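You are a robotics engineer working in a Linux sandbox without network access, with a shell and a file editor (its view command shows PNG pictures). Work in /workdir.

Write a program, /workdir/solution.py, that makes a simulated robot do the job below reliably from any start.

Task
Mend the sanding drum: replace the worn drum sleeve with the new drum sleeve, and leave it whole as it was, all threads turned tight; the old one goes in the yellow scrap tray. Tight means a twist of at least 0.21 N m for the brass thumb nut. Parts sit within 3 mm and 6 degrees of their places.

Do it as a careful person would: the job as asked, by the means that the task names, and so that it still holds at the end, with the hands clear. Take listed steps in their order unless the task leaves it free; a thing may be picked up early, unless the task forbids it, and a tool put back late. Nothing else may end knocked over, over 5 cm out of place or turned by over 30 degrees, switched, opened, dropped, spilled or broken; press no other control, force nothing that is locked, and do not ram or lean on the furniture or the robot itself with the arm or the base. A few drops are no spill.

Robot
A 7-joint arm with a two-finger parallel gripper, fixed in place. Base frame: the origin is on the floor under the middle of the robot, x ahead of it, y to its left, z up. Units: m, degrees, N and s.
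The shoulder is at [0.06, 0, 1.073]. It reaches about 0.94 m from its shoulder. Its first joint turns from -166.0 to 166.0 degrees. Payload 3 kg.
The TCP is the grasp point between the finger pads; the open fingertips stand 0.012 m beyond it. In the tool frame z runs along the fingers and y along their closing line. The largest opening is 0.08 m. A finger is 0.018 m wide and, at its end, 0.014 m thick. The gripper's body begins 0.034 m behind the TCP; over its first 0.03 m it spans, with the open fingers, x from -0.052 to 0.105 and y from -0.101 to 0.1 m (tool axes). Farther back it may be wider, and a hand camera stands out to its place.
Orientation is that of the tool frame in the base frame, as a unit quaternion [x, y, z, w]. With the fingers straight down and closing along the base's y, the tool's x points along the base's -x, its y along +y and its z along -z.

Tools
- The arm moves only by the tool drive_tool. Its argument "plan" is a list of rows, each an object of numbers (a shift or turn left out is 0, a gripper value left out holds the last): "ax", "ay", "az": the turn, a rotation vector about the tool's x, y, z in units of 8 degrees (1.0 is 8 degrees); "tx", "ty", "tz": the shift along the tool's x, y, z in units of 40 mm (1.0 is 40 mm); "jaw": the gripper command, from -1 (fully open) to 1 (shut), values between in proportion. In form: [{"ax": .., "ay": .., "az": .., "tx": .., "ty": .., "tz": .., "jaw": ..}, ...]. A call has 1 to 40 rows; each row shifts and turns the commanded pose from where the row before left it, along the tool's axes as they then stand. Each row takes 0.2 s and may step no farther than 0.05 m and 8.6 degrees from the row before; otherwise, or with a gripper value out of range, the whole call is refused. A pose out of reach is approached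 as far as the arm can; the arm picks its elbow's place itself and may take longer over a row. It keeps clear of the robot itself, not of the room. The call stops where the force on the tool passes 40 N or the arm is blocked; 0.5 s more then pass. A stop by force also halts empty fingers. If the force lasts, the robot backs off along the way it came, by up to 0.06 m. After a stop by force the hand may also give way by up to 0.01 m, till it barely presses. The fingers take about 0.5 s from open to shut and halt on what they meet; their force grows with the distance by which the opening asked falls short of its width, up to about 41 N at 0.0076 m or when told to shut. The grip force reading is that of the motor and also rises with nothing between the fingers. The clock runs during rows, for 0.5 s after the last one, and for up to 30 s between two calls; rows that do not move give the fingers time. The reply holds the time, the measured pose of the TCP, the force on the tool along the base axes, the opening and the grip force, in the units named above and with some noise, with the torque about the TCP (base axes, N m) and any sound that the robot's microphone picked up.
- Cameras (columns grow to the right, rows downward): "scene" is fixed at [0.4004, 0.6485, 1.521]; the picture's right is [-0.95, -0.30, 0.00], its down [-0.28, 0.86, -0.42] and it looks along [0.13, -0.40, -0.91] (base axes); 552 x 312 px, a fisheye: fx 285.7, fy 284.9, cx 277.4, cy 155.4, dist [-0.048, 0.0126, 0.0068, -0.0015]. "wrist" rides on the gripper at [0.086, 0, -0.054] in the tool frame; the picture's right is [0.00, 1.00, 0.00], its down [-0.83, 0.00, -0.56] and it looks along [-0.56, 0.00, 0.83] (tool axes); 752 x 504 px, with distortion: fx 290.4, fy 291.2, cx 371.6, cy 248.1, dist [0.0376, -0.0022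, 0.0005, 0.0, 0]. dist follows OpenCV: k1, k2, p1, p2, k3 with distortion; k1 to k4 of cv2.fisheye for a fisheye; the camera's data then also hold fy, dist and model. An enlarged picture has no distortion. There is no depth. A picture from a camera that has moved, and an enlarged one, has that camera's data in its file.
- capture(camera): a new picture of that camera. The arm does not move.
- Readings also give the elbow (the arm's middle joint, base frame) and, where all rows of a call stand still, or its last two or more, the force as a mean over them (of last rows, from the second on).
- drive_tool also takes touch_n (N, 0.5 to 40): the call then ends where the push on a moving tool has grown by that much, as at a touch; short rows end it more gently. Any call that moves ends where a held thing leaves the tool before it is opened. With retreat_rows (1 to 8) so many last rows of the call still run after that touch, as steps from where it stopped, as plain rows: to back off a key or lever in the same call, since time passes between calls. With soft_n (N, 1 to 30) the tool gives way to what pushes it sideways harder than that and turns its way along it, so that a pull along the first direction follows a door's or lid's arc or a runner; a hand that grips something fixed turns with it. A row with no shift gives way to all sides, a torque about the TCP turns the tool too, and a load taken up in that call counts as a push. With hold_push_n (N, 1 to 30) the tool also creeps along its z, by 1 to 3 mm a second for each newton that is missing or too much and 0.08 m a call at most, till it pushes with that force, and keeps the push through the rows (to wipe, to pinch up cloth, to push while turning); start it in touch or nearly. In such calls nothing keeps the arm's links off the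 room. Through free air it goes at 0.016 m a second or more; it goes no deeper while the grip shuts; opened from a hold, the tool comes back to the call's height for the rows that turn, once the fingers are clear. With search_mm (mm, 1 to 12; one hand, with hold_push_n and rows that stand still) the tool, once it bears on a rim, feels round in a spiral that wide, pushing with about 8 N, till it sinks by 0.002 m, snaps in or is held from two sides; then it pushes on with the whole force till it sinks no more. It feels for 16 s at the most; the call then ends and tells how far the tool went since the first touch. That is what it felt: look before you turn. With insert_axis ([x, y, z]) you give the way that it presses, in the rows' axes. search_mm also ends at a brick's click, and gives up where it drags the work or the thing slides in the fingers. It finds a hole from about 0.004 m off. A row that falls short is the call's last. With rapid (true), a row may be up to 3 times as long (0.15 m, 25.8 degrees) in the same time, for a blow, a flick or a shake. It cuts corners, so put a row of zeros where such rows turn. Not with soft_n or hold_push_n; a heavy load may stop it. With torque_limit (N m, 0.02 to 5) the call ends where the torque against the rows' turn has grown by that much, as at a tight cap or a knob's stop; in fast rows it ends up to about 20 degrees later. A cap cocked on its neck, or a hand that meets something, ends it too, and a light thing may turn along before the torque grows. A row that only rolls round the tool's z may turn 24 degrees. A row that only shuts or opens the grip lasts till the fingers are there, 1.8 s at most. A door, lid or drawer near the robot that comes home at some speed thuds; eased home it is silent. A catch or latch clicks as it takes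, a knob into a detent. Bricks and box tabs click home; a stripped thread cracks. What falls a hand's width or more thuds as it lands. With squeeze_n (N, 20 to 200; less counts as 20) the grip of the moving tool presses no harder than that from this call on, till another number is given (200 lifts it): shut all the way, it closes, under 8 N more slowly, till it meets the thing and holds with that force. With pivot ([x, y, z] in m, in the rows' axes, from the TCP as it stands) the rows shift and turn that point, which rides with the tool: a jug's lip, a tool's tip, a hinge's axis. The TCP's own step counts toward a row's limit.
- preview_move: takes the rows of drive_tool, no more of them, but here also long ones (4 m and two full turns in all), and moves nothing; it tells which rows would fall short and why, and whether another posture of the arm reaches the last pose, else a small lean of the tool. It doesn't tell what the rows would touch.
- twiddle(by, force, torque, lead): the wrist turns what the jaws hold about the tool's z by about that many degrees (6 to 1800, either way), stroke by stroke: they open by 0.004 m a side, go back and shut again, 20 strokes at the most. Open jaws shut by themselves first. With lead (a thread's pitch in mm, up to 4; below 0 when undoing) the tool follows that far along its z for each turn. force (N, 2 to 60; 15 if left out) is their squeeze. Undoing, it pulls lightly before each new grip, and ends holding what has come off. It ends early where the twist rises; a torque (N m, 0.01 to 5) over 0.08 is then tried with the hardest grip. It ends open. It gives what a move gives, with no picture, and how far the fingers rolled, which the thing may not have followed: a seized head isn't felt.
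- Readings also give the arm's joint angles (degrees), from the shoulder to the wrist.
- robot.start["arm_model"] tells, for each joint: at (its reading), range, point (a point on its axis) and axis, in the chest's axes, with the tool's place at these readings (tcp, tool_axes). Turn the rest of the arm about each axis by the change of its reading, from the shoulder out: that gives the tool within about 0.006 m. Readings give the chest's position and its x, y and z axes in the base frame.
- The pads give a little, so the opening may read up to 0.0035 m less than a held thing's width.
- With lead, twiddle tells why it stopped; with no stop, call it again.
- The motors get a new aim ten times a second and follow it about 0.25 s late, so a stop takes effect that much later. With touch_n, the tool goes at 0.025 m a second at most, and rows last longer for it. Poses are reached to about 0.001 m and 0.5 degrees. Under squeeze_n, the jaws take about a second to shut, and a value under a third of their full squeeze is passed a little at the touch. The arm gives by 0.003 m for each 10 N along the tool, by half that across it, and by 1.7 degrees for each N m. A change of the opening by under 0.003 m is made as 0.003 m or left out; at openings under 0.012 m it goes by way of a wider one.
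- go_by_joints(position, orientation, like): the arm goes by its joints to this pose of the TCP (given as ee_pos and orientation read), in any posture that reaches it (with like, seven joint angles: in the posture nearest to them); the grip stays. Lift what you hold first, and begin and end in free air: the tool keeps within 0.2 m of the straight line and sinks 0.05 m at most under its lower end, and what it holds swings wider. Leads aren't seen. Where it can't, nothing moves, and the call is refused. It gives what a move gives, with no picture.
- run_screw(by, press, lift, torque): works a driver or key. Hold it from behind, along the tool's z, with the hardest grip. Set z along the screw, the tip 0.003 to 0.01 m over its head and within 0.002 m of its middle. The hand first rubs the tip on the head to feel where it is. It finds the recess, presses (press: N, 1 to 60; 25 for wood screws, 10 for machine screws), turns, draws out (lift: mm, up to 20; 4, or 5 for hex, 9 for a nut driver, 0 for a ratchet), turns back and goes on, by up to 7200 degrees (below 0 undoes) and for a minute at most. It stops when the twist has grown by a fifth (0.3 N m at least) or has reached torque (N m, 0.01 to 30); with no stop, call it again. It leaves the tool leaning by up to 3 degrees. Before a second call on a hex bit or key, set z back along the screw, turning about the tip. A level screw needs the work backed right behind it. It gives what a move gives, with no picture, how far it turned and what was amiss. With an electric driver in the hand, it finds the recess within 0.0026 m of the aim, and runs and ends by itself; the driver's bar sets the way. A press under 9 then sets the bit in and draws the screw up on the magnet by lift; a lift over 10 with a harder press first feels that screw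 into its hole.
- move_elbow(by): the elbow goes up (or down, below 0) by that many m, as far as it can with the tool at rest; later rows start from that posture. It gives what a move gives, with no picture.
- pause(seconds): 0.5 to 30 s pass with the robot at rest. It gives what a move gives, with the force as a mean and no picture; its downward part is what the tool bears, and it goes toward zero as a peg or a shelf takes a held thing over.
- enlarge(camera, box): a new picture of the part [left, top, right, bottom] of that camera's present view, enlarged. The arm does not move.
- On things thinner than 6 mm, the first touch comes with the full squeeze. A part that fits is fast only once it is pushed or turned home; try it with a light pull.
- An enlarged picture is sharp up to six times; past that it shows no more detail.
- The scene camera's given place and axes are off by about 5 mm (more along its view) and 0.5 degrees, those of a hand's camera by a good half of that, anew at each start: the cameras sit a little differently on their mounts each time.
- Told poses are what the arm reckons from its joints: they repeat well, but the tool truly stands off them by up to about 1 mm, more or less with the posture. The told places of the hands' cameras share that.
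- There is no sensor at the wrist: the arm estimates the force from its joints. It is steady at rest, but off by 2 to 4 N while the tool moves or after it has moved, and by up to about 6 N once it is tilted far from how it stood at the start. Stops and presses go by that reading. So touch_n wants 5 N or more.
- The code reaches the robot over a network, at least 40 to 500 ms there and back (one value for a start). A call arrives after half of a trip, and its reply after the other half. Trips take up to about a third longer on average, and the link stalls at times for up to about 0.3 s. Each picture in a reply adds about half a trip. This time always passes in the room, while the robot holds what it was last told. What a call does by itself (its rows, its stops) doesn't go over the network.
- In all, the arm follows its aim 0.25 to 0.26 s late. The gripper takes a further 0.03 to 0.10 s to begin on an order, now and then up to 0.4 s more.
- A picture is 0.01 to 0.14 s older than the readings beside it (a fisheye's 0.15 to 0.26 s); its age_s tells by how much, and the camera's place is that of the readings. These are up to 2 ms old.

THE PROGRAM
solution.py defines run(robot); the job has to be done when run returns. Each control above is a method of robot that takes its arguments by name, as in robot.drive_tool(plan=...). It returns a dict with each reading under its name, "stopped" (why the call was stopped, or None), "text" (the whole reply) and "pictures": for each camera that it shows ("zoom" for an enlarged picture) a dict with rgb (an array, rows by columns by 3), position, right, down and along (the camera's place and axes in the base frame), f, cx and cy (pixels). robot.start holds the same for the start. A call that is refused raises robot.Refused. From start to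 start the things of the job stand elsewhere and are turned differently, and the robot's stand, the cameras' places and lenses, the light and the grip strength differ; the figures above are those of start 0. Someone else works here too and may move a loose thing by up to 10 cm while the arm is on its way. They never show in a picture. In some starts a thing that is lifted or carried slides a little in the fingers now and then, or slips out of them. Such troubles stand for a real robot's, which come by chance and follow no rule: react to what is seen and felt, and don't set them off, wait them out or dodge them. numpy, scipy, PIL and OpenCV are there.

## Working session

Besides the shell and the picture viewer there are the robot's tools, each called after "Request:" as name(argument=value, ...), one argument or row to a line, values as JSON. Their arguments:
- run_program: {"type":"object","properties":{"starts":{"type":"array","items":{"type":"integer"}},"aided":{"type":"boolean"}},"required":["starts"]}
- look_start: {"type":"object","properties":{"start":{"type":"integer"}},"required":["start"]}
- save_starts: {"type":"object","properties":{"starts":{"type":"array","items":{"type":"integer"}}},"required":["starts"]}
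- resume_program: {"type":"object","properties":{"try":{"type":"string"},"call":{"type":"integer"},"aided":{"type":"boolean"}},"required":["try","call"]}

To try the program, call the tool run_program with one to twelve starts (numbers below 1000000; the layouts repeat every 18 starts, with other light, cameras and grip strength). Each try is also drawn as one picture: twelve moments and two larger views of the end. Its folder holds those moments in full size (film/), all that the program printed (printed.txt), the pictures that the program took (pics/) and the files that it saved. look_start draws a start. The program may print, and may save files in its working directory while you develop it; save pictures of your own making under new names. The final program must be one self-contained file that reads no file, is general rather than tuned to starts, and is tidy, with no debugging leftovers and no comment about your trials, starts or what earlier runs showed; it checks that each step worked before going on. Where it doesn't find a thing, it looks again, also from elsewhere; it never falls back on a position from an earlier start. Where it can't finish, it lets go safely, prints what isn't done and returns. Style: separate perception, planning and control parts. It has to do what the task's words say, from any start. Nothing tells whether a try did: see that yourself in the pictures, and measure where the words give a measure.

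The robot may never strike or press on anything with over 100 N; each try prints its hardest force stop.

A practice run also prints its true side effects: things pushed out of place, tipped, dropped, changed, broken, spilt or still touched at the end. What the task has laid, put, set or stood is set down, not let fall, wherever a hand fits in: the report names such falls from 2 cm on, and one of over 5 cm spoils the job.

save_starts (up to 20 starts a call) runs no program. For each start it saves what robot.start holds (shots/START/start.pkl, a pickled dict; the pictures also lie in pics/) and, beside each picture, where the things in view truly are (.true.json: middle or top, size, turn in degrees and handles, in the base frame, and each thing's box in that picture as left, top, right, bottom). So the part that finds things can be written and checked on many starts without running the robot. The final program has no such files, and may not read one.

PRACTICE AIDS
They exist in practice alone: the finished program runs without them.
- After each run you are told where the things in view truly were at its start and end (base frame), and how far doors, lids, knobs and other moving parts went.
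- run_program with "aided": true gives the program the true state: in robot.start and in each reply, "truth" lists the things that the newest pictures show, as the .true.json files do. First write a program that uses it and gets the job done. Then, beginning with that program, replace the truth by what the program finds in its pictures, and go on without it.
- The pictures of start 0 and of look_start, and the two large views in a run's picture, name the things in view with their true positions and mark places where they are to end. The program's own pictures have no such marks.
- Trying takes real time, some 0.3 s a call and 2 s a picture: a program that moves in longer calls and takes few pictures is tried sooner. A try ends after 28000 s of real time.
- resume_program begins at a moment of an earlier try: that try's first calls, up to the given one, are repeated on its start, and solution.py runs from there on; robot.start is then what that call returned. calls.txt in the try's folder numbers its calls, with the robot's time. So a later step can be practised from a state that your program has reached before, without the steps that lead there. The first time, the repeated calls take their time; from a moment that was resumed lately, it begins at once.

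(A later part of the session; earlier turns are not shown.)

```bash
cd /workdir && sed -n 1,620p dev/main.py
```

```text
"""Replace the sleeve of a sanding drum.

The nut and the washer come off and are parked, the worn sleeve goes in the scrap
tray, and the new sleeve, the washer and the nut go back on; the nut is turned tight.

Sections: models, perception, planning, control, and the skills and the job built on them.
Lengths are in m, angles in degrees, forces in N and torques in N m.
"""
from dataclasses import dataclass, replace
from itertools import chain

import cv2
import numpy as np
from scipy.ndimage import gaussian_filter1d
from scipy.optimize import least_squares
from scipy.spatial.transform import Rotation as Rot


class Trouble(Exception):
    """A step did not work; it may be tried again."""


# ======================================================================== models

UP = np.array([0.0, 0.0, 1.0])


def wrap(angle, period=360.0):
    return (angle + period / 2) % period - period / 2


def direction(yaw):
    return np.array([np.cos(np.radians(yaw)), np.sin(np.radians(yaw)), 0.0])


def bearing(vector):
    return float(np.degrees(np.arctan2(vector[1], vector[0])))


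def angle_between(a, b):
    return float(np.degrees(np.arctan2(np.linalg.norm(np.cross(a, b)), a @ b)))


def apart(a, b):
    """Horizontal distance of two points."""
    return float(np.linalg.norm(a[:2] - b[:2]))


@dataclass(frozen=True)
class Pose:
    p: np.ndarray
    R: Rot

    def __mul__(self, other):
        return Pose(self.apply(other.p), self.R * other.R)

    def inv(self):
        return Pose(-self.R.inv().apply(self.p), self.R.inv())

    def apply(self, points):
        return points @ self.R.as_matrix().T + self.p

    def local(self, points):
        return (points - self.p) @ self.R.as_matrix()

    def shifted(self, shift):
        return Pose(self.p + shift, self.R)

    def at_height(self, z):
        return self.shifted((z - self.p[2]) * UP)

    def turned(self, angle):
        """Turned on the spot about the vertical."""
        return Pose(self.p, Rot.from_euler('z', angle, degrees=True) * self.R)

    def swung(self, turn, about):
        """Turned by a rotation about a point, both in the base frame."""
        return Pose(about + turn.apply(self.p - about), turn * self.R)

    def nudged(self, change):
        """Changed by a shift and a rotation vector (radians) about the pose's own axes."""
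        return Pose(self.p + change[:3], self.R * Rot.from_rotvec(change[3:]))

    @property
    def axis(self):
        return self.R.apply(UP)

    @property
    def yaw(self):
        return bearing(self.R.apply([0.0, 1.0, 0.0])) - 90.0

    @property
    def tilt(self):
        return angle_between(self.axis, UP)


def upright(position, yaw=0.0):
    return Pose(np.array(position, float), Rot.from_euler('z', yaw, degrees=True))


def shortest_turn(start, goal):
    return Rot.align_vectors([goal], [start])[0]


@dataclass(frozen=True)
class Prism:
    """A round, many-sided or rectangular section of a thing, along the thing's z."""
    radius: float          # to the flats, if it has any
    low: float
    high: float
    bore: float = 0.0
    sides: int = 0         # 0 is round
    stretch: float = 1.0   # length along x over width along y
    foot: bool = True      # whether its lower edge shows

    def raised(self, by):
        return replace(self, low=self.low + by, high=self.high + by)


@dataclass(frozen=True)
class Part:
    """A loose part; its origin is the middle of its underside."""
    name: str
    shape: tuple           # prisms, its main body first
    seat: float            # height of its place on the drum, over the drum's underside
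    hold: float            # height of the TCP over its underside when it is gripped
    squeeze: float
    leans: tuple           # how far the hand may lean either way while it stands the part on the bench
    redness: tuple = (-99, 99)
    yellowness: tuple = (-99, 99)
    give: float = 0.0      # how far its wall yields to a finger

    @property
    def body(self):
        return self.shape[0]

    @property
    def height(self):
        return self.body.high

    @property
    def width(self):
        return 2 * self.body.radius

    @property
    def tall(self):
        return self.height > self.width

    @property
    def reversible(self):
        return len(self.shape) == 1

    @property
    def squeezed_shape(self):
        """Its shape with fingers pressing along its y."""
        body = self.body
        oval = (body.radius + self.give) / (body.radius - self.give)
        return (replace(body, radius=body.radius - self.give, bore=body.bore - self.give, stretch=oval),) + self.shape[1:]

    def middle(self, pose):
        return pose.apply(self.height / 2 * UP)

    def lowest(self, pose):
        upward = abs(pose.axis[2])
        return self.middle(pose)[2] - self.height / 2 * upward - self.body.radius * np.sqrt(max(1 - upward ** 2, 0))

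    def highest(self, pose):
        return 2 * self.middle(pose)[2] - self.lowest(pose)

    def flipped(self, pose):
        return pose * Pose(self.height * UP, Rot.from_euler('y', 180, degrees=True))

    def resting(self, spot, turn):
        """Its pose when it is turned so and rests on the ground at a spot."""
        pose = Pose(np.zeros(3), turn)
        return pose.shifted(spot - np.append(self.middle(pose)[:2], self.lowest(pose)))

    def stood_up(self, pose):
        return pose.swung(shortest_turn(pose.axis, UP), self.middle(pose))


HARD, GENTLE = 200, 20
NUT_HEAD = Prism(0.01593, 0.0032, 0.016, bore=0.00525, sides=12)
NUT_COLLAR = Prism(0.0115, 0.0, 0.0032, bore=0.00525)
SLEEVE = Prism(0.0271, 0.0, 0.074, bore=0.0251)
NUT = Part('nut', (NUT_HEAD, NUT_COLLAR), 0.115, 0.0145, HARD, (-50, 32), yellowness=(18, 99))
WASHER = Part('washer', (Prism(0.02742, 0.0, 0.009, bore=0.0055),), 0.106, 0.0135, HARD, (-50, 32), redness=(-12, 12))
WORN = Part('worn sleeve', (SLEEVE,), 0.031, 0.069, GENTLE, (-50, 50), redness=(-12, 13))
NEW = Part('new sleeve', (SLEEVE,), 0.031, 0.069, GENTLE, (-50, 50), redness=(13, 99), give=0.0003)

BASE = Prism(0.060, 0.0, 0.016, sides=4, foot=False)
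FLANGE = Prism(0.0275, 0.027, 0.031, foot=False)
CORE = Prism(0.0245, 0.031, 0.1035)
SPINDLE = Prism(0.0048, 0.1055, 0.1275)
DRUM = (BASE, FLANGE, CORE, SPINDLE)
CAP = (WASHER.body.raised(WASHER.seat), replace(NUT_HEAD.raised(NUT.seat), foot=False))
WHOLE_DRUM = (BASE, SLEEVE.raised(WORN.seat)) + CAP
SPINDLE_TOP = 0.129
THREAD_START = 0.124       # where the nut rests before it has taken the thread
PITCH = 0.0015

TRAY = Prism(0.060, 0.0, 0.035, sides=4, stretch=1.25, foot=False)
TRAY_FLOOR = 0.004
BENCH = Prism(2.0, -0.05, 0.0, sides=4)
BOARD = Prism(0.10, 0.0, 0.017, sides=4, stretch=3.1)
LEAFLET = (Prism(0.20, 0.0, 0.08, sides=4, stretch=2), Prism(0.12, 0.0, 0.20, sides=4, stretch=3))
LEAFLET_BEHIND = 0.37      # from the middle of the board to that of the room which the leaflet takes up

FINGERTIP = 0.012          # beyond the TCP
FINGER_HALF = 0.009
WIDE_OPEN = 0.08


class Scene:
    """What is known of where things are."""

    def __init__(self):
        self.drum = None
        self.home = None       # where the drum is to stay
        self.board = None      # on the bench, its y pointing away from the robot
        self.tray = None
        self.where = {}        # poses of the parts that are neither held nor lost
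        self.last_seen = {}
        self.held = None
        self.grasp = None      # the held part's pose in the tool frame

    def over_drum(self, height):
        return self.drum.p + height * UP

    def seat(self, part):
        return self.drum.shifted(part.seat * UP)

    def on_spindle(self, part):
        pose = self.where.get(part)
        return pose is not None and apart(part.middle(pose), self.drum.p) < 0.008 and pose.tilt < 20

    def in_tray(self, part):
        if part not in self.where:
            return False
        middle = self.tray.local(part.middle(self.where[part]))
        return bool((np.abs(middle) < [TRAY.radius * TRAY.stretch - 0.02, TRAY.radius - 0.02, 0.048]).all())

    def things(self, but=None):
        """(shape, pose) of the parts that stand about or sit on the drum."""
        return [(part.shape, pose) for part, pose in self.where.items() if part is not but]

    def obstacles(self, but=None):
        leaflet = self.board * upright([0, LEAFLET_BEHIND, 0])
        fixed = [(DRUM, self.drum), ((BENCH, BOARD), self.board), (LEAFLET, leaflet)]
        return self.things(but) + fixed + ([((TRAY,), self.tray)] if self.tray else [])

    def cover(self, view, but=None):
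        """What may hide something in a picture: the other parts, and, if it is a part, the drum."""
        in_hand = [(self.held.shape, view.tool * self.grasp)] if self.held else []
        return self.things(but) + in_hand + ([((CORE,), self.drum)] if but else [])

    def places(self, part):
        """Spots where a loose part might rest: on the drum, the board and the bench."""
        spots = [self.over_drum(z) for z in np.arange(part.seat, SPINDLE_TOP + 0.01, 0.018)]
        for x in np.arange(-0.45, 0.451, 0.05):
            for y in np.arange(-0.45, 0.201, 0.05):
                on_board = abs(x) < BOARD.radius * BOARD.stretch and abs(y) < BOARD.radius + 0.001
                spots.append(self.board.apply(np.array([x, y, BOARD.high * on_board])))
        return np.array(spots)

    def plausible(self, part, pose, slack=0.005):
        """Whether something would bear the part at this pose, and nothing else is there."""
        middle, lowest = part.middle(pose), part.lowest(pose) - self.drum.p[2]
        off_axis = apart(middle, self.drum.p)
        if off_axis < 0.03:
            return part.seat - slack < lowest < SPINDLE_TOP + slack
        taken = any(np.linalg.norm(other.middle(p) - middle) < 0.02 for other, p in self.where.items())
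        return not taken and -BOARD.high - slack < lowest < (BASE.high if off_axis < 0.1 else TRAY_FLOOR) + slack

    def move_drum(self, pose, keep=None):
        """Note a new pose of the drum, and move the parts on it along."""
        for part in [part for part in self.where if self.on_spindle(part) and part is not keep]:
            self.where[part] = pose * self.drum.inv() * self.where[part]
        if apart(pose.p, self.drum.p) > 0.015:
            self.home = pose.p
        self.drum = pose

    def lose(self, part):
        if part in self.where:
            self.last_seen[part] = self.where.pop(part).p


# ==================================================================== perception

@dataclass(frozen=True)
class Rig:
    """How the told pose of the hand camera relates to the tool and to the camera itself."""
    told_in_tool: Pose
    camera_in_tool: Pose
    offset: np.ndarray     # of the told pose, in the base frame

    def tool(self, told):
        return told.shifted(-self.offset) * self.told_in_tool.inv()

    def camera(self, tool):
        return tool * self.camera_in_tool


class View:
    """A picture of the hand camera, with the camera's corrected pose."""

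    def __init__(self, picture, rig, opening):
        self.rgb = picture['rgb']
        smooth = cv2.GaussianBlur(self.rgb.astype(np.float32) / 255, (0, 0), 0.8)
        self.lab = cv2.cvtColor(smooth, cv2.COLOR_RGB2Lab)
        self.f = np.array([picture['f'], picture.get('fy', picture['f'])], float)
        self.centre = np.array([picture['cx'], picture['cy']], float)
        self.dist = np.array(picture.get('dist', np.zeros(5)), float)
        self.told = told_camera(picture)
        self.tool = rig.tool(self.told)
        self.camera = rig.camera(self.tool)
        self.opening = opening
        self.fields = {}

    def project(self, points, camera=None):
        q = (camera or self.camera).local(points)
        xy = q[..., :2] / np.maximum(q[..., 2:], 1e-3)
        r2 = np.minimum((xy ** 2).sum(-1, keepdims=True), 4.0)
        return xy * (1 + r2 * (self.dist[0] + r2 * self.dist[1])) * self.f + self.centre

    def on_level(self, pixels, z):
        """Where the pixels' rays meet the height z; None if one of them does not."""
        seen = (pixels - self.centre) / self.f
        xy = seen
        for _ in range(4):
            r2 = (xy ** 2).sum(-1, keepdims=True)
            xy = seen / (1 + r2 * (self.dist[0] + r2 * self.dist[1]))
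        rays = self.camera.R.apply(np.column_stack([xy, np.ones(len(xy))]))
        if rays[:, 2].max() > -0.15:
            return None
        return self.camera.p + rays * ((z - self.camera.p[2]) / rays[:, 2:])

    def shows(self, points):
        """Which points lie in the picture and not behind a finger."""
        px = self.project(points)
        shown = ((px > 3) & (px < np.array(self.rgb.shape[1::-1]) - 4)).all(-1)
        eye, local = self.tool.local(self.camera.p), self.tool.local(points)
        for x in (0.010, 0.0, -0.010):
            along = (x - eye[0]) / np.minimum(local[..., :1] - eye[0], -1e-6)
            q = eye + along * (local - eye)
            out = np.abs(q[..., 1]) - self.opening / 2
            finger = (q[..., 2] < FINGERTIP + 0.001) & (out > 0) & (out < 0.016 - 1.2 * np.minimum(q[..., 2], 0))
            shown &= ~(finger & (along[..., 0] < 1))
        return shown

    def edge_field(self, blur):
        """Edge directions as doubled angles, weighted so that all clear edges count alike."""
        blur = round(max(blur, 0.5), 1)
        if blur not in self.fields:
            self.fields[blur] = cv2.GaussianBlur(edge_directions(self.lab), (0, 0), blur)
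        return self.fields[blur]


def told_camera(picture):
    axes = np.column_stack([picture['right'], picture['down'], picture['along']])
    return Pose(np.array(picture['position'], float), Rot.from_matrix(axes))


def sample(image, pixels):
    pixels = pixels.astype(np.float32)
    return cv2.remap(image, pixels[..., 0], pixels[..., 1], cv2.INTER_LINEAR, borderMode=cv2.BORDER_REPLICATE)


def edge_directions(lab):
    lab = cv2.GaussianBlur(lab, (0, 0), 0.7)
    gx, gy = cv2.Sobel(lab, -1, 1, 0, scale=0.125), cv2.Sobel(lab, -1, 0, 1, scale=0.125)
    xx, xy, yy = (gx * gx).sum(2), (gx * gy).sum(2), (gy * gy).sum(2)
    return np.dstack([xx - yy, 2 * xy]) / (xx + yy + 1.0)[..., None]


def doubled(normals):
    return np.column_stack([normals[:, 0] ** 2 - normals[:, 1] ** 2, 2 * normals[:, 0] * normals[:, 1]])


def rim(radius, z, sides=0, stretch=1.0):
    """Points on a level outline, with their tangents."""
    count = int(np.clip(radius / 0.00035, 24, 84))
    each = count // sides if sides else 1
    angles = np.repeat(np.linspace(0, 2 * np.pi, sides or count, endpoint=False), each)
    out = np.column_stack([np.cos(angles), np.sin(angles), 0 * angles])
    tangents = np.cross(UP, out)
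    points = out * radius
    if sides:
        points += tangents * np.tile(np.linspace(-0.8, 0.8, each), sides)[:, None] * radius * np.tan(np.pi / sides)
    return points * [stretch, 1, 1] + z * UP, tangents


def prism_edges(prism, eye):
    """The edges of a prism that face an eye in the prism's own frame."""
    edges = []
    for z, faces_eye, shown in ((prism.high, eye[2] > prism.high, True), (prism.low, eye[2] < prism.low, prism.foot)):
        points, tangents = rim(prism.radius, z, prism.sides, prism.stretch)
        front = ((eye - points) * np.cross(tangents, UP)).sum(1) > 0.1 * np.linalg.norm(eye - points, axis=1)
        if faces_eye and prism.bore:
            edges.append(rim(prism.bore, z, 0, prism.stretch))
        if shown:
            edges.append((points[front | faces_eye], tangents[front | faces_eye]))
    if prism.sides != 4 and np.hypot(*eye[:2]) > 1.2 * prism.radius:
        count = prism.sides or 120
        angles = (np.arange(count) + 0.5) * 2 * np.pi / count
        corners = np.column_stack([np.cos(angles) * prism.stretch, np.sin(angles), 0 * angles])
        corners *= prism.radius / np.cos(np.pi / count)
        aside = np.cross(eye, corners)[:, 2] / ((eye - corners)[:, :2] @ eye[:2])
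        heights = np.linspace(prism.low, prism.high, int((prism.high - prism.low) / 0.003) + 3)[1:-1, None]
        for flank in corners[[aside.argmin(), aside.argmax()]]:
            edges.append((flank + heights * UP, np.tile(UP, (len(heights), 1))))
    return np.vstack([e[0] for e in edges]), np.vstack([e[1] for e in edges])


def hidden_by(prism, points, eye, margin):
    """Which points the prism, taken as round and solid, hides from the eye."""
    sight = eye - points
    rise = np.where(np.abs(sight[:, 2]) < 1e-6, 1e-6, sight[:, 2])
    first, last = np.sort([(prism.low + 3e-4 - points[:, 2]) / rise, (prism.high - 3e-4 - points[:, 2]) / rise], axis=0)
    first, last = np.maximum(first, 0), np.minimum(last, 1)
    nearest = -(points[:, :2] * sight[:, :2]).sum(1) / np.maximum((sight[:, :2] ** 2).sum(1), 1e-12)
    closest = points[:, :2] + np.clip(nearest, first, last)[:, None] * sight[:, :2]
    return (first < last) & (np.linalg.norm(closest, axis=1) < prism.radius + margin)


def in_sight(view, points, cover):
    """Which points the picture shows. cover: (shape, pose) pairs of what may hide them."""
    seen = view.shows(points)
    for shape, pose in cover:
        for prism in shape:
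            seen &= ~hidden_by(prism, pose.local(points), pose.local(view.camera.p), 1e-3)
    return seen


def outline(view, shape, pose, cover=()):
    """Visible edge points and tangents of a shape, in its own frame."""
    eye = pose.local(view.camera.p)
    all_points, all_tangents = [], []
    for prism in shape:
        points, tangents = prism_edges(prism, eye)
        seen = in_sight(view, pose.apply(points), cover)
        for other in shape:
            if other is not prism:
                seen &= ~hidden_by(other, points, eye, 3e-4)
        all_points.append(points[seen])
        all_tangents.append(tangents[seen])
    return np.vstack(all_points), np.vstack(all_tangents)


def in_picture(view, pose, points, tangents):
    """Pixels, and normals in the picture, of edge points."""
    px = view.project(pose.apply(points))
    along = view.project(pose.apply(points + 1e-4 * tangents)) - px
    along /= np.maximum(np.linalg.norm(along, axis=1, keepdims=True), 1e-9)
    return px, along[:, ::-1] * [1, -1]


def nearest_edges(view, px, normals, reach):
    """For each pixel the best edge along its normal: its offset and its strength."""
    steps = np.arange(-reach - 3, reach + 3.01, 0.5)
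    lines = px[:, None] + steps[:, None] * normals[:, None]
    along = (normals[:, ::-1] * [1, -1])[:, None]
    profile = np.mean([sample(view.lab, lines + k * along) for k in range(-2, 3)], axis=0)
    slope = 2 * np.linalg.norm(gaussian_filter1d(profile, 1.2, axis=1, order=1), axis=2)
    before, here, after, steps = slope[:, :-2], slope[:, 1:-1], slope[:, 2:], steps[1:-1]
    peak = (here >= before) & (here > after) & (np.abs(steps) <= reach)
    merit = peak * np.sqrt(here) * np.exp(-(steps / reach) ** 2)
    best = (np.arange(len(px)), merit.argmax(1))
    bend = np.minimum(before[best] - 2 * here[best] + after[best], -1e-9)
    found = peak[best]
    return found * (steps[best[1]] + 0.25 * (before[best] - after[best]) / bend), found * here[best]


def agreement(view, shape, pose, cover=()):
    """How well the picture bears out the shape at this pose: about 0 by chance, 1 at best."""
    points, tangents = outline(view, shape, pose, cover)
    if len(points) < 30:
        return 0.0
    px, normals = in_picture(view, pose, points, tangents)
    allowed = max(1.3, 0.0003 * view.f[0] / np.linalg.norm(pose.apply(points.mean(0)) - view.camera.p))
    offset, strength = nearest_edges(view, px, normals, np.ceil(2 * allowed))
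    aligned = (sample(view.edge_field(0.5), (px + offset[:, None] * normals)[None])[0] * doubled(normals)).sum(1)
    return float(np.mean((strength > 0.5) & (np.abs(offset) < allowed) & (aligned > 0.15)))


def sweep(view, shape, pose, span, rise=0.0, cover=()):
    """The best of all shifts of a shape within span sideways and rise up or down, and its score."""
    points, tangents = outline(view, shape, pose, cover)
    if len(points) < 30:
        return pose, 0.0
    pick = np.linspace(0, len(points) - 1, min(len(points), 100)).astype(int)
    px, normals = in_picture(view, pose, points[pick], tangents[pick])
    world = pose.apply(points[pick])
    ray = world.mean(0) - view.camera.p
    pixel = np.linalg.norm(ray) / view.f[0]
    step = max(2.5 * pixel, span / 20)
    size = np.linalg.norm(px - px.mean(0), axis=1).mean()
    levels = int(np.ceil(rise * size * pixel / (step * max(abs(ray[2]), 0.02))))
    side = np.arange(-np.ceil(span / step), np.ceil(span / step) + 1) * step
    grid = np.stack(np.meshgrid(side, side, [0.0]), -1).reshape(-1, 3)
    field, wanted = view.edge_field(0.6 * step / pixel), doubled(normals) / len(pick)
    best_score, best_shift = -np.inf, None
    for dz in np.linspace(-rise, rise, 2 * levels + 1):
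        shifts = grid + ray * dz / min(ray[2], -0.02)
        scores = (sample(field, view.project(world + shifts[:, None])) * wanted).sum((1, 2))
        if scores.max() > best_score:
            best_score, best_shift = scores.max(), shifts[scores.argmax()]
    return pose.shifted(best_shift), best_score


LEVEL, SHIFT, TILT, SPIN = (0, 1), (0, 1, 2), (3, 4), (5,)


def refine(view, shape, pose, free, cover=(), reaches=(8, 5, 3, 2, 2)):
    """Pull the shape's outline onto the picture's edges, changing only the free coordinates."""
    spread = np.eye(6)[:, list(free)] * np.array([0.001] * 3 + [0.03] * 3)[:, None]
    for reach in reaches:
        points, tangents = outline(view, shape, pose, cover)
        if len(points) < 30:
            break
        px, normals = in_picture(view, pose, points, tangents)
        offset, strength = nearest_edges(view, px, normals, reach)
        weight = np.clip(strength / 3, 0, 1)

        def misfit(x):
            moved = view.project(pose.nudged(spread @ x).apply(points)) - px
            return np.append(((moved * normals).sum(1) - offset) * weight, 0.1 * x)

        solved = least_squares(misfit, np.zeros(len(free)), loss='cauchy', f_scale=reach / 4, max_nfev=10)
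        pose = pose.nudged(spread @ solved.x)
    return pose


def fit(view, shape, guesses, free, span, rise=0.0, cover=(), least=0.6):
    """The shape's pose near one of the guesses, or None if the picture does not show it there."""
    best_score, best = least, None
    for guess in guesses:
        pose = refine(view, shape, sweep(view, shape, guess, span, rise, cover)[0], free, cover)
        score = agreement(view, shape, pose, cover)
        if score > best_score:
            best_score, best = score, pose
        if score > 0.88:
            break
    return best


def fit_drum(view, guess, cover):
    return fit(view, DRUM, [guess.turned(angle) for angle in (0, 5, -5, 11, -11)], LEVEL + SPIN, 0.006, 0, cover, least=0.5)


def has_colour(view, part, pose, cover=()):
    """Whether the wall and the end that face the camera have the part's colour."""
    body, eye = part.body, pose.local(view.camera.p)
    wall = np.vstack([rim(body.radius, z)[0] for z in np.linspace(body.low, body.high, 5)[1:-1]])
    wall = wall[((eye - wall) * wall)[:, :2].sum(1) > 0.2 * body.radius * np.linalg.norm(eye - wall, axis=1)]
    end = rim((body.radius + body.bore) / 2, part.height * (eye[2] > 0))[0]
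    points = pose.apply(np.vstack([wall, end]))
    points = points[in_sight(view, points, cover)]
    if not len(points):
        return False
    _, red, yellow = np.percentile(sample(view.lab, view.project(points)[None])[0], 60, axis=0)
    return part.redness[0] < red < part.redness[1] and part.yellowness[0] < yellow < part.yellowness[1]


def fit_part(view, part, guess, span, rise, cover=(), tips=None, held=False):
    """A part near its expected pose, or None. With tips it may be tipped, and these angles are tried too."""
    shape = part.squeezed_shape if held else part.shape
    free = SHIFT + (SPIN if part.body.sides else ()) + (() if tips is None else TILT)
    guesses = [guess] + ([guess.nudged(np.radians([0, 0, 0, 0, 0, 15]))] if part.body.sides else [])
    for tip in tips or ():
        for axis in np.vstack([np.eye(3)[:2], -np.eye(3)[:2]]):
            guesses.append(guess.swung(Rot.from_rotvec(guess.R.apply(axis) * tip, degrees=True), part.middle(guess)))
    pose = fit(view, shape, guesses, free, span, rise, cover)
    return pose if pose is not None and has_colour(view, part, pose, cover) else None


def recognise(views, part, guess, covers):
    """The pose of a part that lies anyhow near a guess, if close pictures from two sides agree on it."""
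    best_score, best = 0.0, None
    for way_up in [guess] if part.reversible else [guess, part.flipped(guess)]:
        poses = [way_up]
        for view, cover in zip(views, covers):
            poses.append(poses[-1] and fit_part(view, part, poses[-1], 0.012, 0.012, cover, tips=(15, 35)))
        if poses[-1] is None:
            continue
        first, second = poses[1:]
        score = np.mean([agreement(view, part.shape, pose, cover) for view, pose, cover in zip(views, poses[1:], covers)])
        same = np.linalg.norm(part.middle(first) - part.middle(second)) < 0.005 and angle_between(first.axis, second.axis) < 10
        if same and score > best_score:
            best_score, best = score, second
    if best is not None and part.reversible and best.tilt > 90:
        best = part.flipped(best)
    return best


def detect_part(view, part, places, cover=()):
    """Poses at which a wide picture seems to show a part: standing ones, then such on its side."""
    places = places[view.shows(places) & (np.linalg.norm(places - view.camera.p, axis=1) < 0.65)]
    yaws = np.linspace(0, 180, int(250 * max(part.width, part.height)), endpoint=False)
    for turns in ([Rot.identity()], [Rot.from_euler('yz', [90, yaw], degrees=True) for yaw in yaws]):
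        swept = [sweep(view, part.shape, part.resting(place, turn), 0.027, 0, cover) for place in places for turn in turns]
        tried, found = [], []
        for guess, score in sorted(swept, key=lambda s: -s[1]):
            if len(tried) == 10 or score < 0.12:
                break
            if all(np.linalg.norm(guess.p - t) > 0.01 for t in tried) and has_colour(view, part, guess, cover):
                tried.append(guess.p)
                pose = fit_part(view, part, guess, 0.004, 0.012, cover, tips=())
                if pose is not None and all(apart(part.middle(pose), part.middle(f)) > 0.01 for f in found):
                    found.append(pose)
        yield from sorted(found, key=lambda pose: -agreement(view, part.shape, pose, cover))


def blobs(channel, thresholds):
    """Convex outlines of the patches in which a colour channel passes each of the thresholds."""
    for threshold in thresholds:
        mask = cv2.morphologyEx((channel > threshold).astype(np.uint8), cv2.MORPH_OPEN, np.ones((3, 3), np.uint8))
        for contour in cv2.findContours(mask, cv2.RETR_EXTERNAL, cv2.CHAIN_APPROX_SIMPLE)[0]:
            if cv2.contourArea(contour) > 400:
                yield cv2.convexHull(contour)[:, 0].astype(float)
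```

```bash
cd /workdir && sed -n 620,1130p dev/main.py
```

```text
                yield cv2.convexHull(contour)[:, 0].astype(float)


def rectangle_on_level(view, hull, z):
    """Middle, length, width, yaw and filled share of a patch taken to lie at the height z."""
    points = view.on_level(hull, z)
    if points is None:
        return None
    flat = points[:, :2].astype(np.float32)
    middle, (length, width), yaw = cv2.minAreaRect(flat)
    if width > length:
        length, width, yaw = width, length, yaw + 90
    return np.append(middle, z), length, width, yaw, cv2.contourArea(flat) / max(length * width, 1e-9)


def detect_drum(view):
    """The assembled drum, found by its blue square base, whose size gives its distance."""
    guesses = []
    for hull in blobs(-view.lab[..., 2], range(20, -9, -4)):
        found = rectangle_on_level(view, hull, view.camera.p[2] - 0.3)
        if found is None or found[1] > 1.35 * found[2] or found[4] < 0.8:
            continue
        middle, _, width, yaw, _ = found
        top = view.camera.p + (middle - view.camera.p) * 2 * BASE.radius / width
        known = any(np.linalg.norm(g.p + BASE.high * UP - top) < 0.012 for g in guesses)
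        if 0.15 < np.linalg.norm(top - view.camera.p) < 0.9 and not known:
            guesses.append(upright(top - BASE.high * UP, yaw))
    return fit(view, WHOLE_DRUM, guesses, SHIFT + SPIN, 0.02, 0.03)


def detect_base(view, before, cover=()):
    """The drum's base, within a hand's width of where it stood before."""
    guesses = []
    for hull in blobs(-view.lab[..., 2], range(20, -9, -4)):
        found = rectangle_on_level(view, hull, before.p[2] + BASE.high)
        if found is not None and 0.1 < found[2] and found[1] < 0.16 and apart(found[0], before.p) < 0.14:
            guesses.append(upright(found[0] - BASE.high * UP, before.yaw + wrap(found[3] - before.yaw, 90)))
    return fit(view, (BASE,), [before] + guesses, LEVEL + SPIN, 0.02, 0, cover)


def detect_tray(view, level, cover=(), before=None):
    """The yellow tray, standing at about the height level."""
    guesses = []
    for hull in blobs(view.lab[..., 2] - view.lab[..., 1], range(46, 21, -6)):
        found = rectangle_on_level(view, hull, level + TRAY.high)
        if found is not None and 0.125 < found[1] < 0.2 and 0.1 < found[2] < 0.165 and found[4] > 0.8:
            if not any(apart(g.p, found[0]) < 0.005 for g in guesses):
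                guesses.append(upright(found[0] - TRAY.high * UP, found[3]))
    return fit(view, (TRAY,), guesses + ([before] if before else []), LEVEL + SPIN, 0.02, 0, cover, least=0.55)


def clutter(view, spot, radius=0.045):
    """How much of the ground round a spot is edges, or is not shown."""
    side = np.arange(-radius, radius, 0.002)
    points = np.stack(np.meshgrid(side + spot[0], side + spot[1], [spot[2]]), -1)[:, :, 0]
    busy = np.linalg.norm(edge_directions(sample(view.lab, view.project(points))), axis=2) > 0.7
    return float(np.mean(busy) + 0.1 * np.mean(~view.shows(points)))


def solve_rig(rig, sightings, height):
    """The camera's errors, from sightings of one point whose height is known.

    Each sighting is the tool's pose, the told pose of the camera, and the point in the camera's frame.
    Gives the corrected rig, the point, and the worst sideways misfit.
    """
    def candidate(x):
        told_in_tool = rig.told_in_tool.shifted(x[:3])
        return Rig(told_in_tool, told_in_tool * Pose(x[3:6], Rot.from_rotvec(x[6:9])), np.append(x[9:11], 0))

    def errors(x):
        new, point = candidate(x), np.append(x[11:], height)
        return np.array([[new.camera(new.tool(told)).apply(seen) - point, new.tool(told).p - tool.p]
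                         for tool, told, seen in sightings])

    def misfit(x):
        return np.concatenate([(errors(x) / [2e-4, 2e-4, 5e-4]).ravel(), x[3:6] / 0.004, x[6:9] / 0.006])

    first = np.mean([told.apply(seen) for _, told, seen in sightings], axis=0)
    x = least_squares(misfit, np.append(np.zeros(11), first[:2]), x_scale=1e-3).x
    return candidate(x), np.append(x[11:], height), np.abs(errors(x)[..., :2]).max()


class Eye:
    """Takes pictures with the hand camera."""

    def __init__(self, robot, arm):
        self.robot, self.arm = robot, arm
        picture = robot.start['pictures']['wrist']
        told_in_tool = arm.pose.inv() * told_camera(picture)
        self.rig = Rig(told_in_tool, told_in_tool, np.zeros(3))
        self.first = self.view(picture)

    def view(self, picture):
        return View(picture, self.rig, self.arm.opening)

    def wide(self):
        return self.view(self.robot.capture(camera='wrist')['pictures']['wrist'])

    def close(self, things, margin=0.012):
        """An enlarged picture of some (shape, pose) pairs."""
        points = np.vstack([pose.apply(rim(prism.radius + margin, z, prism.sides, prism.stretch)[0])
                            for shape, pose in things for prism in shape for z in (prism.low, prism.high)])
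        px = self.first.project(points, self.rig.camera(self.arm.pose))
        size = np.array(self.first.rgb.shape[1::-1])
        half = np.clip((px.max(0) - px.min(0)) / 2, size / 7, size / 2)
        middle = np.clip((px.max(0) + px.min(0)) / 2, half, size - half)
        box = [int(v) for v in np.append(middle - half, middle + half)]
        return self.view(self.robot.enlarge(camera='wrist', box=box)['pictures']['zoom'])


# ====================================================================== planning

def hand(position, yaw, lean=0.0):
    """A tool pose with the fingers down. The camera looks towards yaw, and the fingers lean that way."""
    turn = Rot.from_euler('z', yaw, degrees=True) * Rot.from_euler('y', 180 - lean, degrees=True)
    return Pose(np.array(position, float), turn)


def lean_of(tool):
    return float(np.degrees(np.arctan2(tool.axis @ direction(tool.yaw), -tool.axis[2])))


def opening_for(part):
    return part.width + 0.016


def hand_points(opening):
    """Points on the underside of the fingers and just under the gripper's body and the camera (tool frame)."""
    across = np.linspace(-0.052, 0.105, 17)
    under = np.interp(across, [-0.052, -0.03, 0.03, 0.105], [-0.041, -0.030, -0.030, -0.052])
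    points = [(x, y, z) for x, z in zip(across, under) for y in np.linspace(-0.1, 0.1, 21)]
    for side in (-1, 1):
        for x in (-FINGER_HALF, FINGER_HALF):
            points += [(x, side * (opening / 2 + y), FINGERTIP) for y in (0.0, 0.007, 0.014)]
            points += [(x, side * (opening / 2 + 0.018 + 0.04 * k), -0.006 - 0.028 * k) for k in np.linspace(0, 1, 6)]
    return np.array(points)


def intrusion(points, obstacles, margin=0.006):
    """How deep points that come down from above get into (shape, pose) obstacles and a margin beside them."""
    depth = 0.0
    for shape, pose in obstacles:
        local = pose.local(points)
        for prism in shape:
            if prism.sides == 4:
                beside = (np.abs(local[:, :2]) - [prism.radius * prism.stretch, prism.radius]).max(1)
            else:
                beside = np.linalg.norm(local[:, :2], axis=1) - prism.radius
            past = local[:, 2] - prism.high
            if pose.tilt > 45:
                past = np.maximum(past, prism.low - local[:, 2]) - margin
            depth += max(-np.maximum(beside - margin, past).min(), 0.0)
    return depth


class Reach:
    """What the arm can reach without being stretched straight or wrung at the wrist."""
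    ARM, WRIST_OFFSET, HAND = 0.692, 0.088, 0.207
    TURNS = (-100, 190)

    def __init__(self, start):
        self.shoulder = np.array(start['chest position']) + start['arm_model']['point'][1]

    def facing(self, point):
        return bearing(point - self.shoulder)

    def turn(self, tool):
        """How far the wrist is turned from looking straight out."""
        middle = np.mean(self.TURNS)
        return wrap(tool.yaw - self.facing(tool.p) - middle) + middle

    def spare(self, tool):
        to_flange = tool.p - self.HAND * tool.axis - self.shoulder
        along = to_flange @ tool.axis
        across = np.sqrt(max(to_flange @ to_flange - along ** 2, 0))
        return self.ARM - np.hypot(along, across - self.WRIST_OFFSET)

    def within(self, tool):
        """The pose itself, or the same drawn in towards the shoulder till it can be reached."""
        while self.spare(tool) < 0:
            tool = tool.shifted(-0.005 * direction(self.facing(tool.p)))
        return tool


class Planner:
    """Chooses hand poses and routes from what is known of the scene."""

    def __init__(self, scene, start):
        self.scene = scene
        self.reach = Reach(start)

    def safe_height(self, *tools):
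        """The height of the TCP at which the hand, turned like these poses, passes over everything."""
        scene = self.scene
        hanging = [-tool.R.apply(hand_points(0))[:, 2].min() for tool in tools]
        if scene.held:
            hanging += [tool.p[2] - scene.held.lowest(tool * scene.grasp) for tool in tools]
        return scene.drum.p[2] + SPINDLE_TOP + 0.028 + max(hanging)

    def route(self, start, goal):
        """Waypoints up and across, ending straight over the goal."""
        if apart(start.p, goal.p) < 0.02 and (start.R.inv() * goal.R).magnitude() < 0.25:
            height = max(start.p[2], goal.p[2])
            return [start.at_height(height), goal.at_height(height)]
        height = self.safe_height(start, goal)
        start, goal = start.at_height(max(height, start.p[2])), goal.at_height(max(height, goal.p[2]))
        reach = self.reach
        turn = reach.turn(goal) - reach.turn(start) + reach.facing(goal.p) - reach.facing(start.p)
        between = [hand(start.p + k * (goal.p - start.p), start.yaw + k * turn, (1 - k) * lean_of(start) + k * lean_of(goal))
                   for k in np.linspace(0, 1, int(abs(turn) / 60) + 2)[1:-1]]
        return [reach.within(pose) for pose in [start] + between + [goal]]

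    def awkwardness(self, tool, points, obstacles):
        """The cost of a hand pose: out of reach, in something's way, or turned and leaning far."""
        reach = self.reach
        turn = reach.turn(tool)
        lifted = tool.at_height(self.scene.drum.p[2] + SPINDLE_TOP + 0.1)
        short = max(-reach.spare(tool), -reach.spare(lifted), 0)
        wrung = abs(turn - np.clip(turn, *reach.TURNS))
        return abs(turn) / 30 + abs(lean_of(tool)) / 5 + 2 * wrung + 2000 * (short + intrusion(tool.apply(points), obstacles))

    def grip_on(self, part, yaw, lean):
        """The hand pose that grips a part across its axis from about yaw, and the part's pose in it."""
        pose = self.scene.where[part]
        if 6 < pose.tilt < 174:
            yaw += wrap(bearing(pose.axis) - yaw, 180)
        if part.reversible and pose.axis @ hand(pose.p, yaw, lean).axis > 0:
            pose = part.flipped(pose)
        point = pose.apply(part.hold * UP) if part.tall or pose.tilt < 45 else part.middle(pose)
        dip = FINGERTIP * np.cos(np.radians(lean)) + FINGER_HALF * abs(np.sin(np.radians(lean)))
        tool = hand(np.append(point[:2], max(point[2], part.lowest(pose) + dip + 0.0015)), yaw, lean)
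        grasp = tool.inv() * pose
        if not part.body.sides:
            across = np.cross(grasp.axis, np.cross([0, 1, 0], grasp.axis))
            grasp = Pose(grasp.p, Rot.align_vectors([grasp.axis, across], [UP, [0, 1, 0]])[0])
        return tool, grasp

    def grips(self, part, least_lean=0):
        """(yaw, lean) of the ways to grip a part, the best first. Those that can stand it up are preferred."""
        scene = self.scene
        pose = scene.where[part]
        ahead = self.reach.facing(pose.p)
        if scene.on_spindle(part) and pose.tilt < 6:
            return [(ahead + turn, least_lean) for turn in (0, 30, -30)]
        yaws = bearing(pose.axis) + np.array([0, 180]) if 6 < pose.tilt < 174 else ahead + np.arange(-90, 181, 15)
        points, obstacles = hand_points(opening_for(part)), scene.obstacles(part)

        def cost(choice):
            tool, grasp = self.grip_on(part, *choice)
            needed = upright_lean(grasp)
            wanting = max(least_lean - needed, 0) if least_lean and pose.tilt < 6 else 0
            return self.awkwardness(tool, points, obstacles) + 0.3 * abs(needed - np.clip(needed, *part.leans)) + wanting

        return sorted(((yaw, lean) for yaw in yaws for lean in range(-60, 51, 5)), key=cost)

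    def carrying(self, spot, yaw, lean=None):
        """The tool pose that rests the held part at a spot: upright, or else with the hand at this lean."""
        part, grasp = self.scene.held, self.scene.grasp
        turn = hand(spot, yaw, upright_lean(grasp) if lean is None else lean).R
        if lean is None:
            turn = shortest_turn(turn.apply(grasp.axis), UP) * turn
        return part.resting(spot, turn * grasp.R) * grasp.inv()

    def parking(self, overview):
        """(spot, yaw) of the ways to put the held part on the bench in front of the board, the best first."""
        scene = self.scene
        spots = [scene.board.apply(np.array([x, y, 0])) for y in (-0.18, -0.21, -0.24) for x in np.arange(-0.18, 0.181, 0.03)]
        points, obstacles = hand_points(opening_for(scene.held)), scene.obstacles()
        lean = resting_lean(scene.held, scene.grasp)

        def spot_cost(spot):
            crowding = sum(max(0.13 - apart(spot, pose.p), 0) for pose in scene.where.values())
            return 150 * clutter(overview, spot) + 300 * crowding + 30 * apart(spot, scene.drum.p)

        choices = []
        for cost, spot in sorted(((spot_cost(spot), spot) for spot in spots), key=lambda c: c[0])[:12]:
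            for yaw in self.reach.facing(spot) + np.arange(-90, 181, 30):
                tool = self.carrying(spot + 0.003 * UP, yaw, lean)
                choices.append((cost + self.awkwardness(tool, points, obstacles), spot, yaw))
        return [choice[1:] for choice in sorted(choices, key=lambda c: c[0])]

    def drop_off(self, leans):
        """The best hand pose with which to stand the worn sleeve in the tray."""
        point = self.scene.tray.p + (TRAY_FLOOR + WORN.hold) * UP
        points, obstacles = hand_points(opening_for(WORN)), self.scene.obstacles(WORN)
        tools = [hand(point, self.reach.facing(point) + turn, lean) for turn in range(-90, 151, 10) for lean in leans]
        return min(tools, key=lambda tool: self.awkwardness(tool, points, obstacles))

    def viewpoints(self, point):
        """Two hand poses over a point from which the drum does not hide it."""
        turn = 0.0
        if 0.03 < apart(point, self.scene.drum.p) < 0.14:
            turn = self.reach.turn(hand(point, bearing(self.scene.drum.p - point)))
        turn = np.clip(turn, self.reach.TURNS[0] + 35, self.reach.TURNS[1] - 35)
        tools = [hand(point, self.reach.facing(point) + turn + side) for side in (-35, 35)]
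        return [self.reach.within(tool.at_height(self.safe_height(tool) + 0.01)) for tool in tools]


def upright_lean(grasp):
    """The lean at which the hand holds a part upright."""
    return float(np.degrees(np.arctan2(-grasp.axis[0], -grasp.axis[2])))


def resting_lean(part, grasp):
    """The lean at which to let a part go on the bench: upright if that can be, else on its side or its head."""
    needed = upright_lean(grasp)
    topples = np.degrees(np.arctan2(part.width, part.height))
    for tilt, slack in ((0, 0.4 * topples), (90, 0.5 * (90 - topples)), (180, 180)):
        wanted = needed - np.copysign(tilt, needed)
        lean = float(np.clip(wanted, *part.leans))
        if abs(lean - wanted) < slack:
            break
    return lean


# ======================================================================= control

class Arm:
    """Moves the tool by straight lines and keeps track of the commanded pose."""
    STEP, TURN, ROLL = 0.04, 8.0, 22.5

    def __init__(self, robot):
        self.robot = robot
        self.reading = robot.start
        self.aim = self.pose
        self.holding = 0.0     # width of what is gripped

    @property
    def pose(self):
        return Pose(np.array(self.reading['ee_pos'], float), Rot.from_quat(self.reading['orientation']))

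    @property
    def opening(self):
        return self.reading['gripper_width']

    @property
    def twist(self):
        """The torque that resists a clockwise turn, as seen from above."""
        return self.reading['ft_torque'][2]

    def drive(self, rows, **options):
        """Run rows; gives the reason if they were stopped."""
        stopped = None
        for first in range(0, len(rows), 40):
            self.reading = self.robot.drive_tool(plan=rows[first:first + 40], **options)
            stopped = self.reading['stopped']
            if stopped:
                self.aim = self.pose
                break
        if self.holding and (self.opening < self.holding - 0.006 or 'left the tool' in (stopped or '')):
            self.holding = 0.0
            raise Trouble('the part has slipped out of the fingers')
        return stopped

    @staticmethod
    def rows(start, goal, step, most_turn=TURN):
        turn = (start.R.inv() * goal.R).as_rotvec(degrees=True)
        shift = goal.p - start.p
        count = int(np.ceil(max(np.linalg.norm(shift) / step, np.linalg.norm(turn) / most_turn, 1)))
        rows = []
        for k in range(count):
            now = start.R * Rot.from_rotvec(turn * k / count, degrees=True)
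            values = np.append(now.inv().apply(shift) / 0.04, turn / 8) / count
            rows.append(dict(zip(('tx', 'ty', 'tz', 'ax', 'ay', 'az'), map(float, values))))
        return rows

    def can_follow(self, goals):
        rows = [row for start, goal in zip([self.aim] + goals, goals) for row in self.rows(start, goal, 0.15, 30)]
        return 'fall short' not in self.robot.preview_move(plan=rows[:40])['text']

    def follow(self, goals, step, **options):
        rows = [row for start, goal in zip([self.aim] + goals, goals) for row in self.rows(start, goal, step)]
        self.aim = goals[-1]
        return self.drive(rows, **options)

    def move(self, *goals, step=STEP):
        """Through free air."""
        stopped = self.follow(list(goals), step)
        if stopped:
            raise Trouble(f'the arm was stopped: {stopped}')
        if np.linalg.norm(self.pose.p - goals[-1].p) > 0.008:
            self.aim = self.pose
            raise Trouble('the arm fell short of its goal')

    def settle(self, goal, within=0.0006):
        """Move to a pose and trim off the error that is left."""
        self.move(goal)
        for _ in range(2):
            error = self.pose.p - goal.p
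            turn = (goal.R.inv() * self.pose.R).as_rotvec()
            if np.linalg.norm(error * [1, 1, 0.6]) < within and np.degrees(np.linalg.norm(turn)) < 0.5:
                break
            self.aim = goal.nudged(0.5 * np.append(error, turn))
            self.move(goal)

    def feel(self, goal, push=6, step=0.005):
        """Move till something is met; True if so. Only a stop that repeats counts."""
        last = None
        for _ in range(6):
            if not self.follow([goal], step, touch_n=push):
                return False
            if last is not None and np.linalg.norm(self.pose.p - last) < 0.001:
                break
            last = self.pose.p
        return True

    def feel_round(self, push=9):
        """Press down and circle, till the held part sinks over what it bears on."""
        down = self.aim.R.inv().apply(-UP)
        self.drive([{}] * 10, hold_push_n=push, search_mm=3, insert_axis=[float(v) for v in down])
        self.aim = self.pose

    def roll(self, angle, rate=ROLL, shift=None, **options):
        """Turn about the vertical tool axis, counter-clockwise from above; True if it was stopped."""
        count = int(np.ceil(abs(angle) / rate))
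        rows = [{'az': float(-angle / count / 8)} for _ in range(count)]
        if shift is not None:
            half_way = self.aim.turned(angle * (count // 2) / count)
            rows[count // 2:count // 2] = self.rows(half_way, half_way.shifted(shift), self.STEP)
            self.aim = self.aim.shifted(shift)
        self.aim = self.aim.turned(angle)
        return bool(self.drive(rows, **options))

    def rest(self):
        self.drive([{}, {}])

    def open(self, width=WIDE_OPEN):
        self.holding = 0.0
        if abs(self.opening - width) > 0.002:
            self.drive([{'jaw': float(max(1 - 2 * width / WIDE_OPEN, -1))}])

    def shut(self, squeeze=HARD):
        self.drive([{'jaw': 1}], squeeze_n=squeeze)

    def grip(self, part):
        self.shut(part.squeeze)
        if not -0.004 < self.opening - part.width < 0.003:
            self.open(opening_for(part))
            raise Trouble(f'the fingers did not shut on the {part.name}')
        self.holding = part.width


# ======================================================================== skills

class Skill:
    """Something the robot can do, with the means that all skills share."""

    def __init__(self, arm, eye, scene, planner):
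        self.arm, self.eye, self.scene, self.planner = arm, eye, scene, planner
        self.reach = planner.reach

    @property
    def ahead(self):
        return self.reach.facing(self.scene.drum.p)

    def travel(self, goal, guarded=False):
        """Up, across above everything, and down to a pose."""
        route = self.planner.route(self.arm.aim, goal)
        step = 0.025 if self.scene.held else Arm.STEP
        self.arm.move(*route + [goal] * (not guarded), step=step)
        if guarded and self.arm.feel(goal, push=8):
            raise Trouble('the hand met something on its way down')


class Scout(Skill):
    """Goes and looks, and keeps the scene up to date."""
    overview = None

    def look_from_above(self, point, back=0.14, height=0.29, yaw=None):
        yaw = self.reach.facing(point) if yaw is None else yaw
        self.travel(self.reach.within(hand(point - back * direction(yaw), yaw).at_height(self.scene.drum.p[2] + height)))
        return self.eye.wide()

    def vantages(self, point):
        """Wide pictures of the bench round a point, each from somewhere else."""
        facing = self.reach.facing(point)
        yield self.look_from_above(point, 0.08, 0.24)
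        for turn in (60, -60):
            yield self.look_from_above(point, 0.05, 0.22, facing + turn)
        yield self.look_from_above(self.scene.drum.p, -0.02, 0.25, self.ahead + 160)
        for x, y in ((0, -0.25), (-0.25, 0), (0.25, 0), (-0.25, -0.25), (0.25, -0.25)):
            yield self.look_from_above(self.scene.board.apply(np.array([x, y, 0])), 0.08, 0.24)

    def scan(self):
        """Wide pictures all round the robot, from above anything on the bench."""
        arm, shoulder = self.arm, self.reach.shoulder
        yield self.eye.wide()
        now = self.reach.facing(arm.pose.p)
        arm.move(arm.aim.at_height(max(arm.aim.p[2], shoulder[2])))
        for yaw in sorted(range(-100, 101, 40), key=lambda y: abs(y - 20)):
            arc = np.linspace(now, yaw, int(abs(yaw - now) / 25) + 2)[1:]
            arm.move(*[hand(shoulder + 0.42 * direction(a), a, 10) for a in arc])
            now = yaw
            yield self.eye.wide()

    def find_drum(self):
        scene = self.scene
        for view in self.scan():
            scene.drum = detect_drum(view)
            if scene.drum:
                scene.drum = detect_drum(self.look_from_above(scene.drum.p, 0.08, 0.28))
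            if scene.drum:
                return
        raise Trouble('the drum is not to be seen')

    def sight_cap(self, tool):
        """A sighting of the top of the nut from one tool pose."""
        scene = self.scene
        self.travel(tool)
        self.arm.rest()
        view = self.eye.close([(CAP, scene.drum)], 0.02)
```

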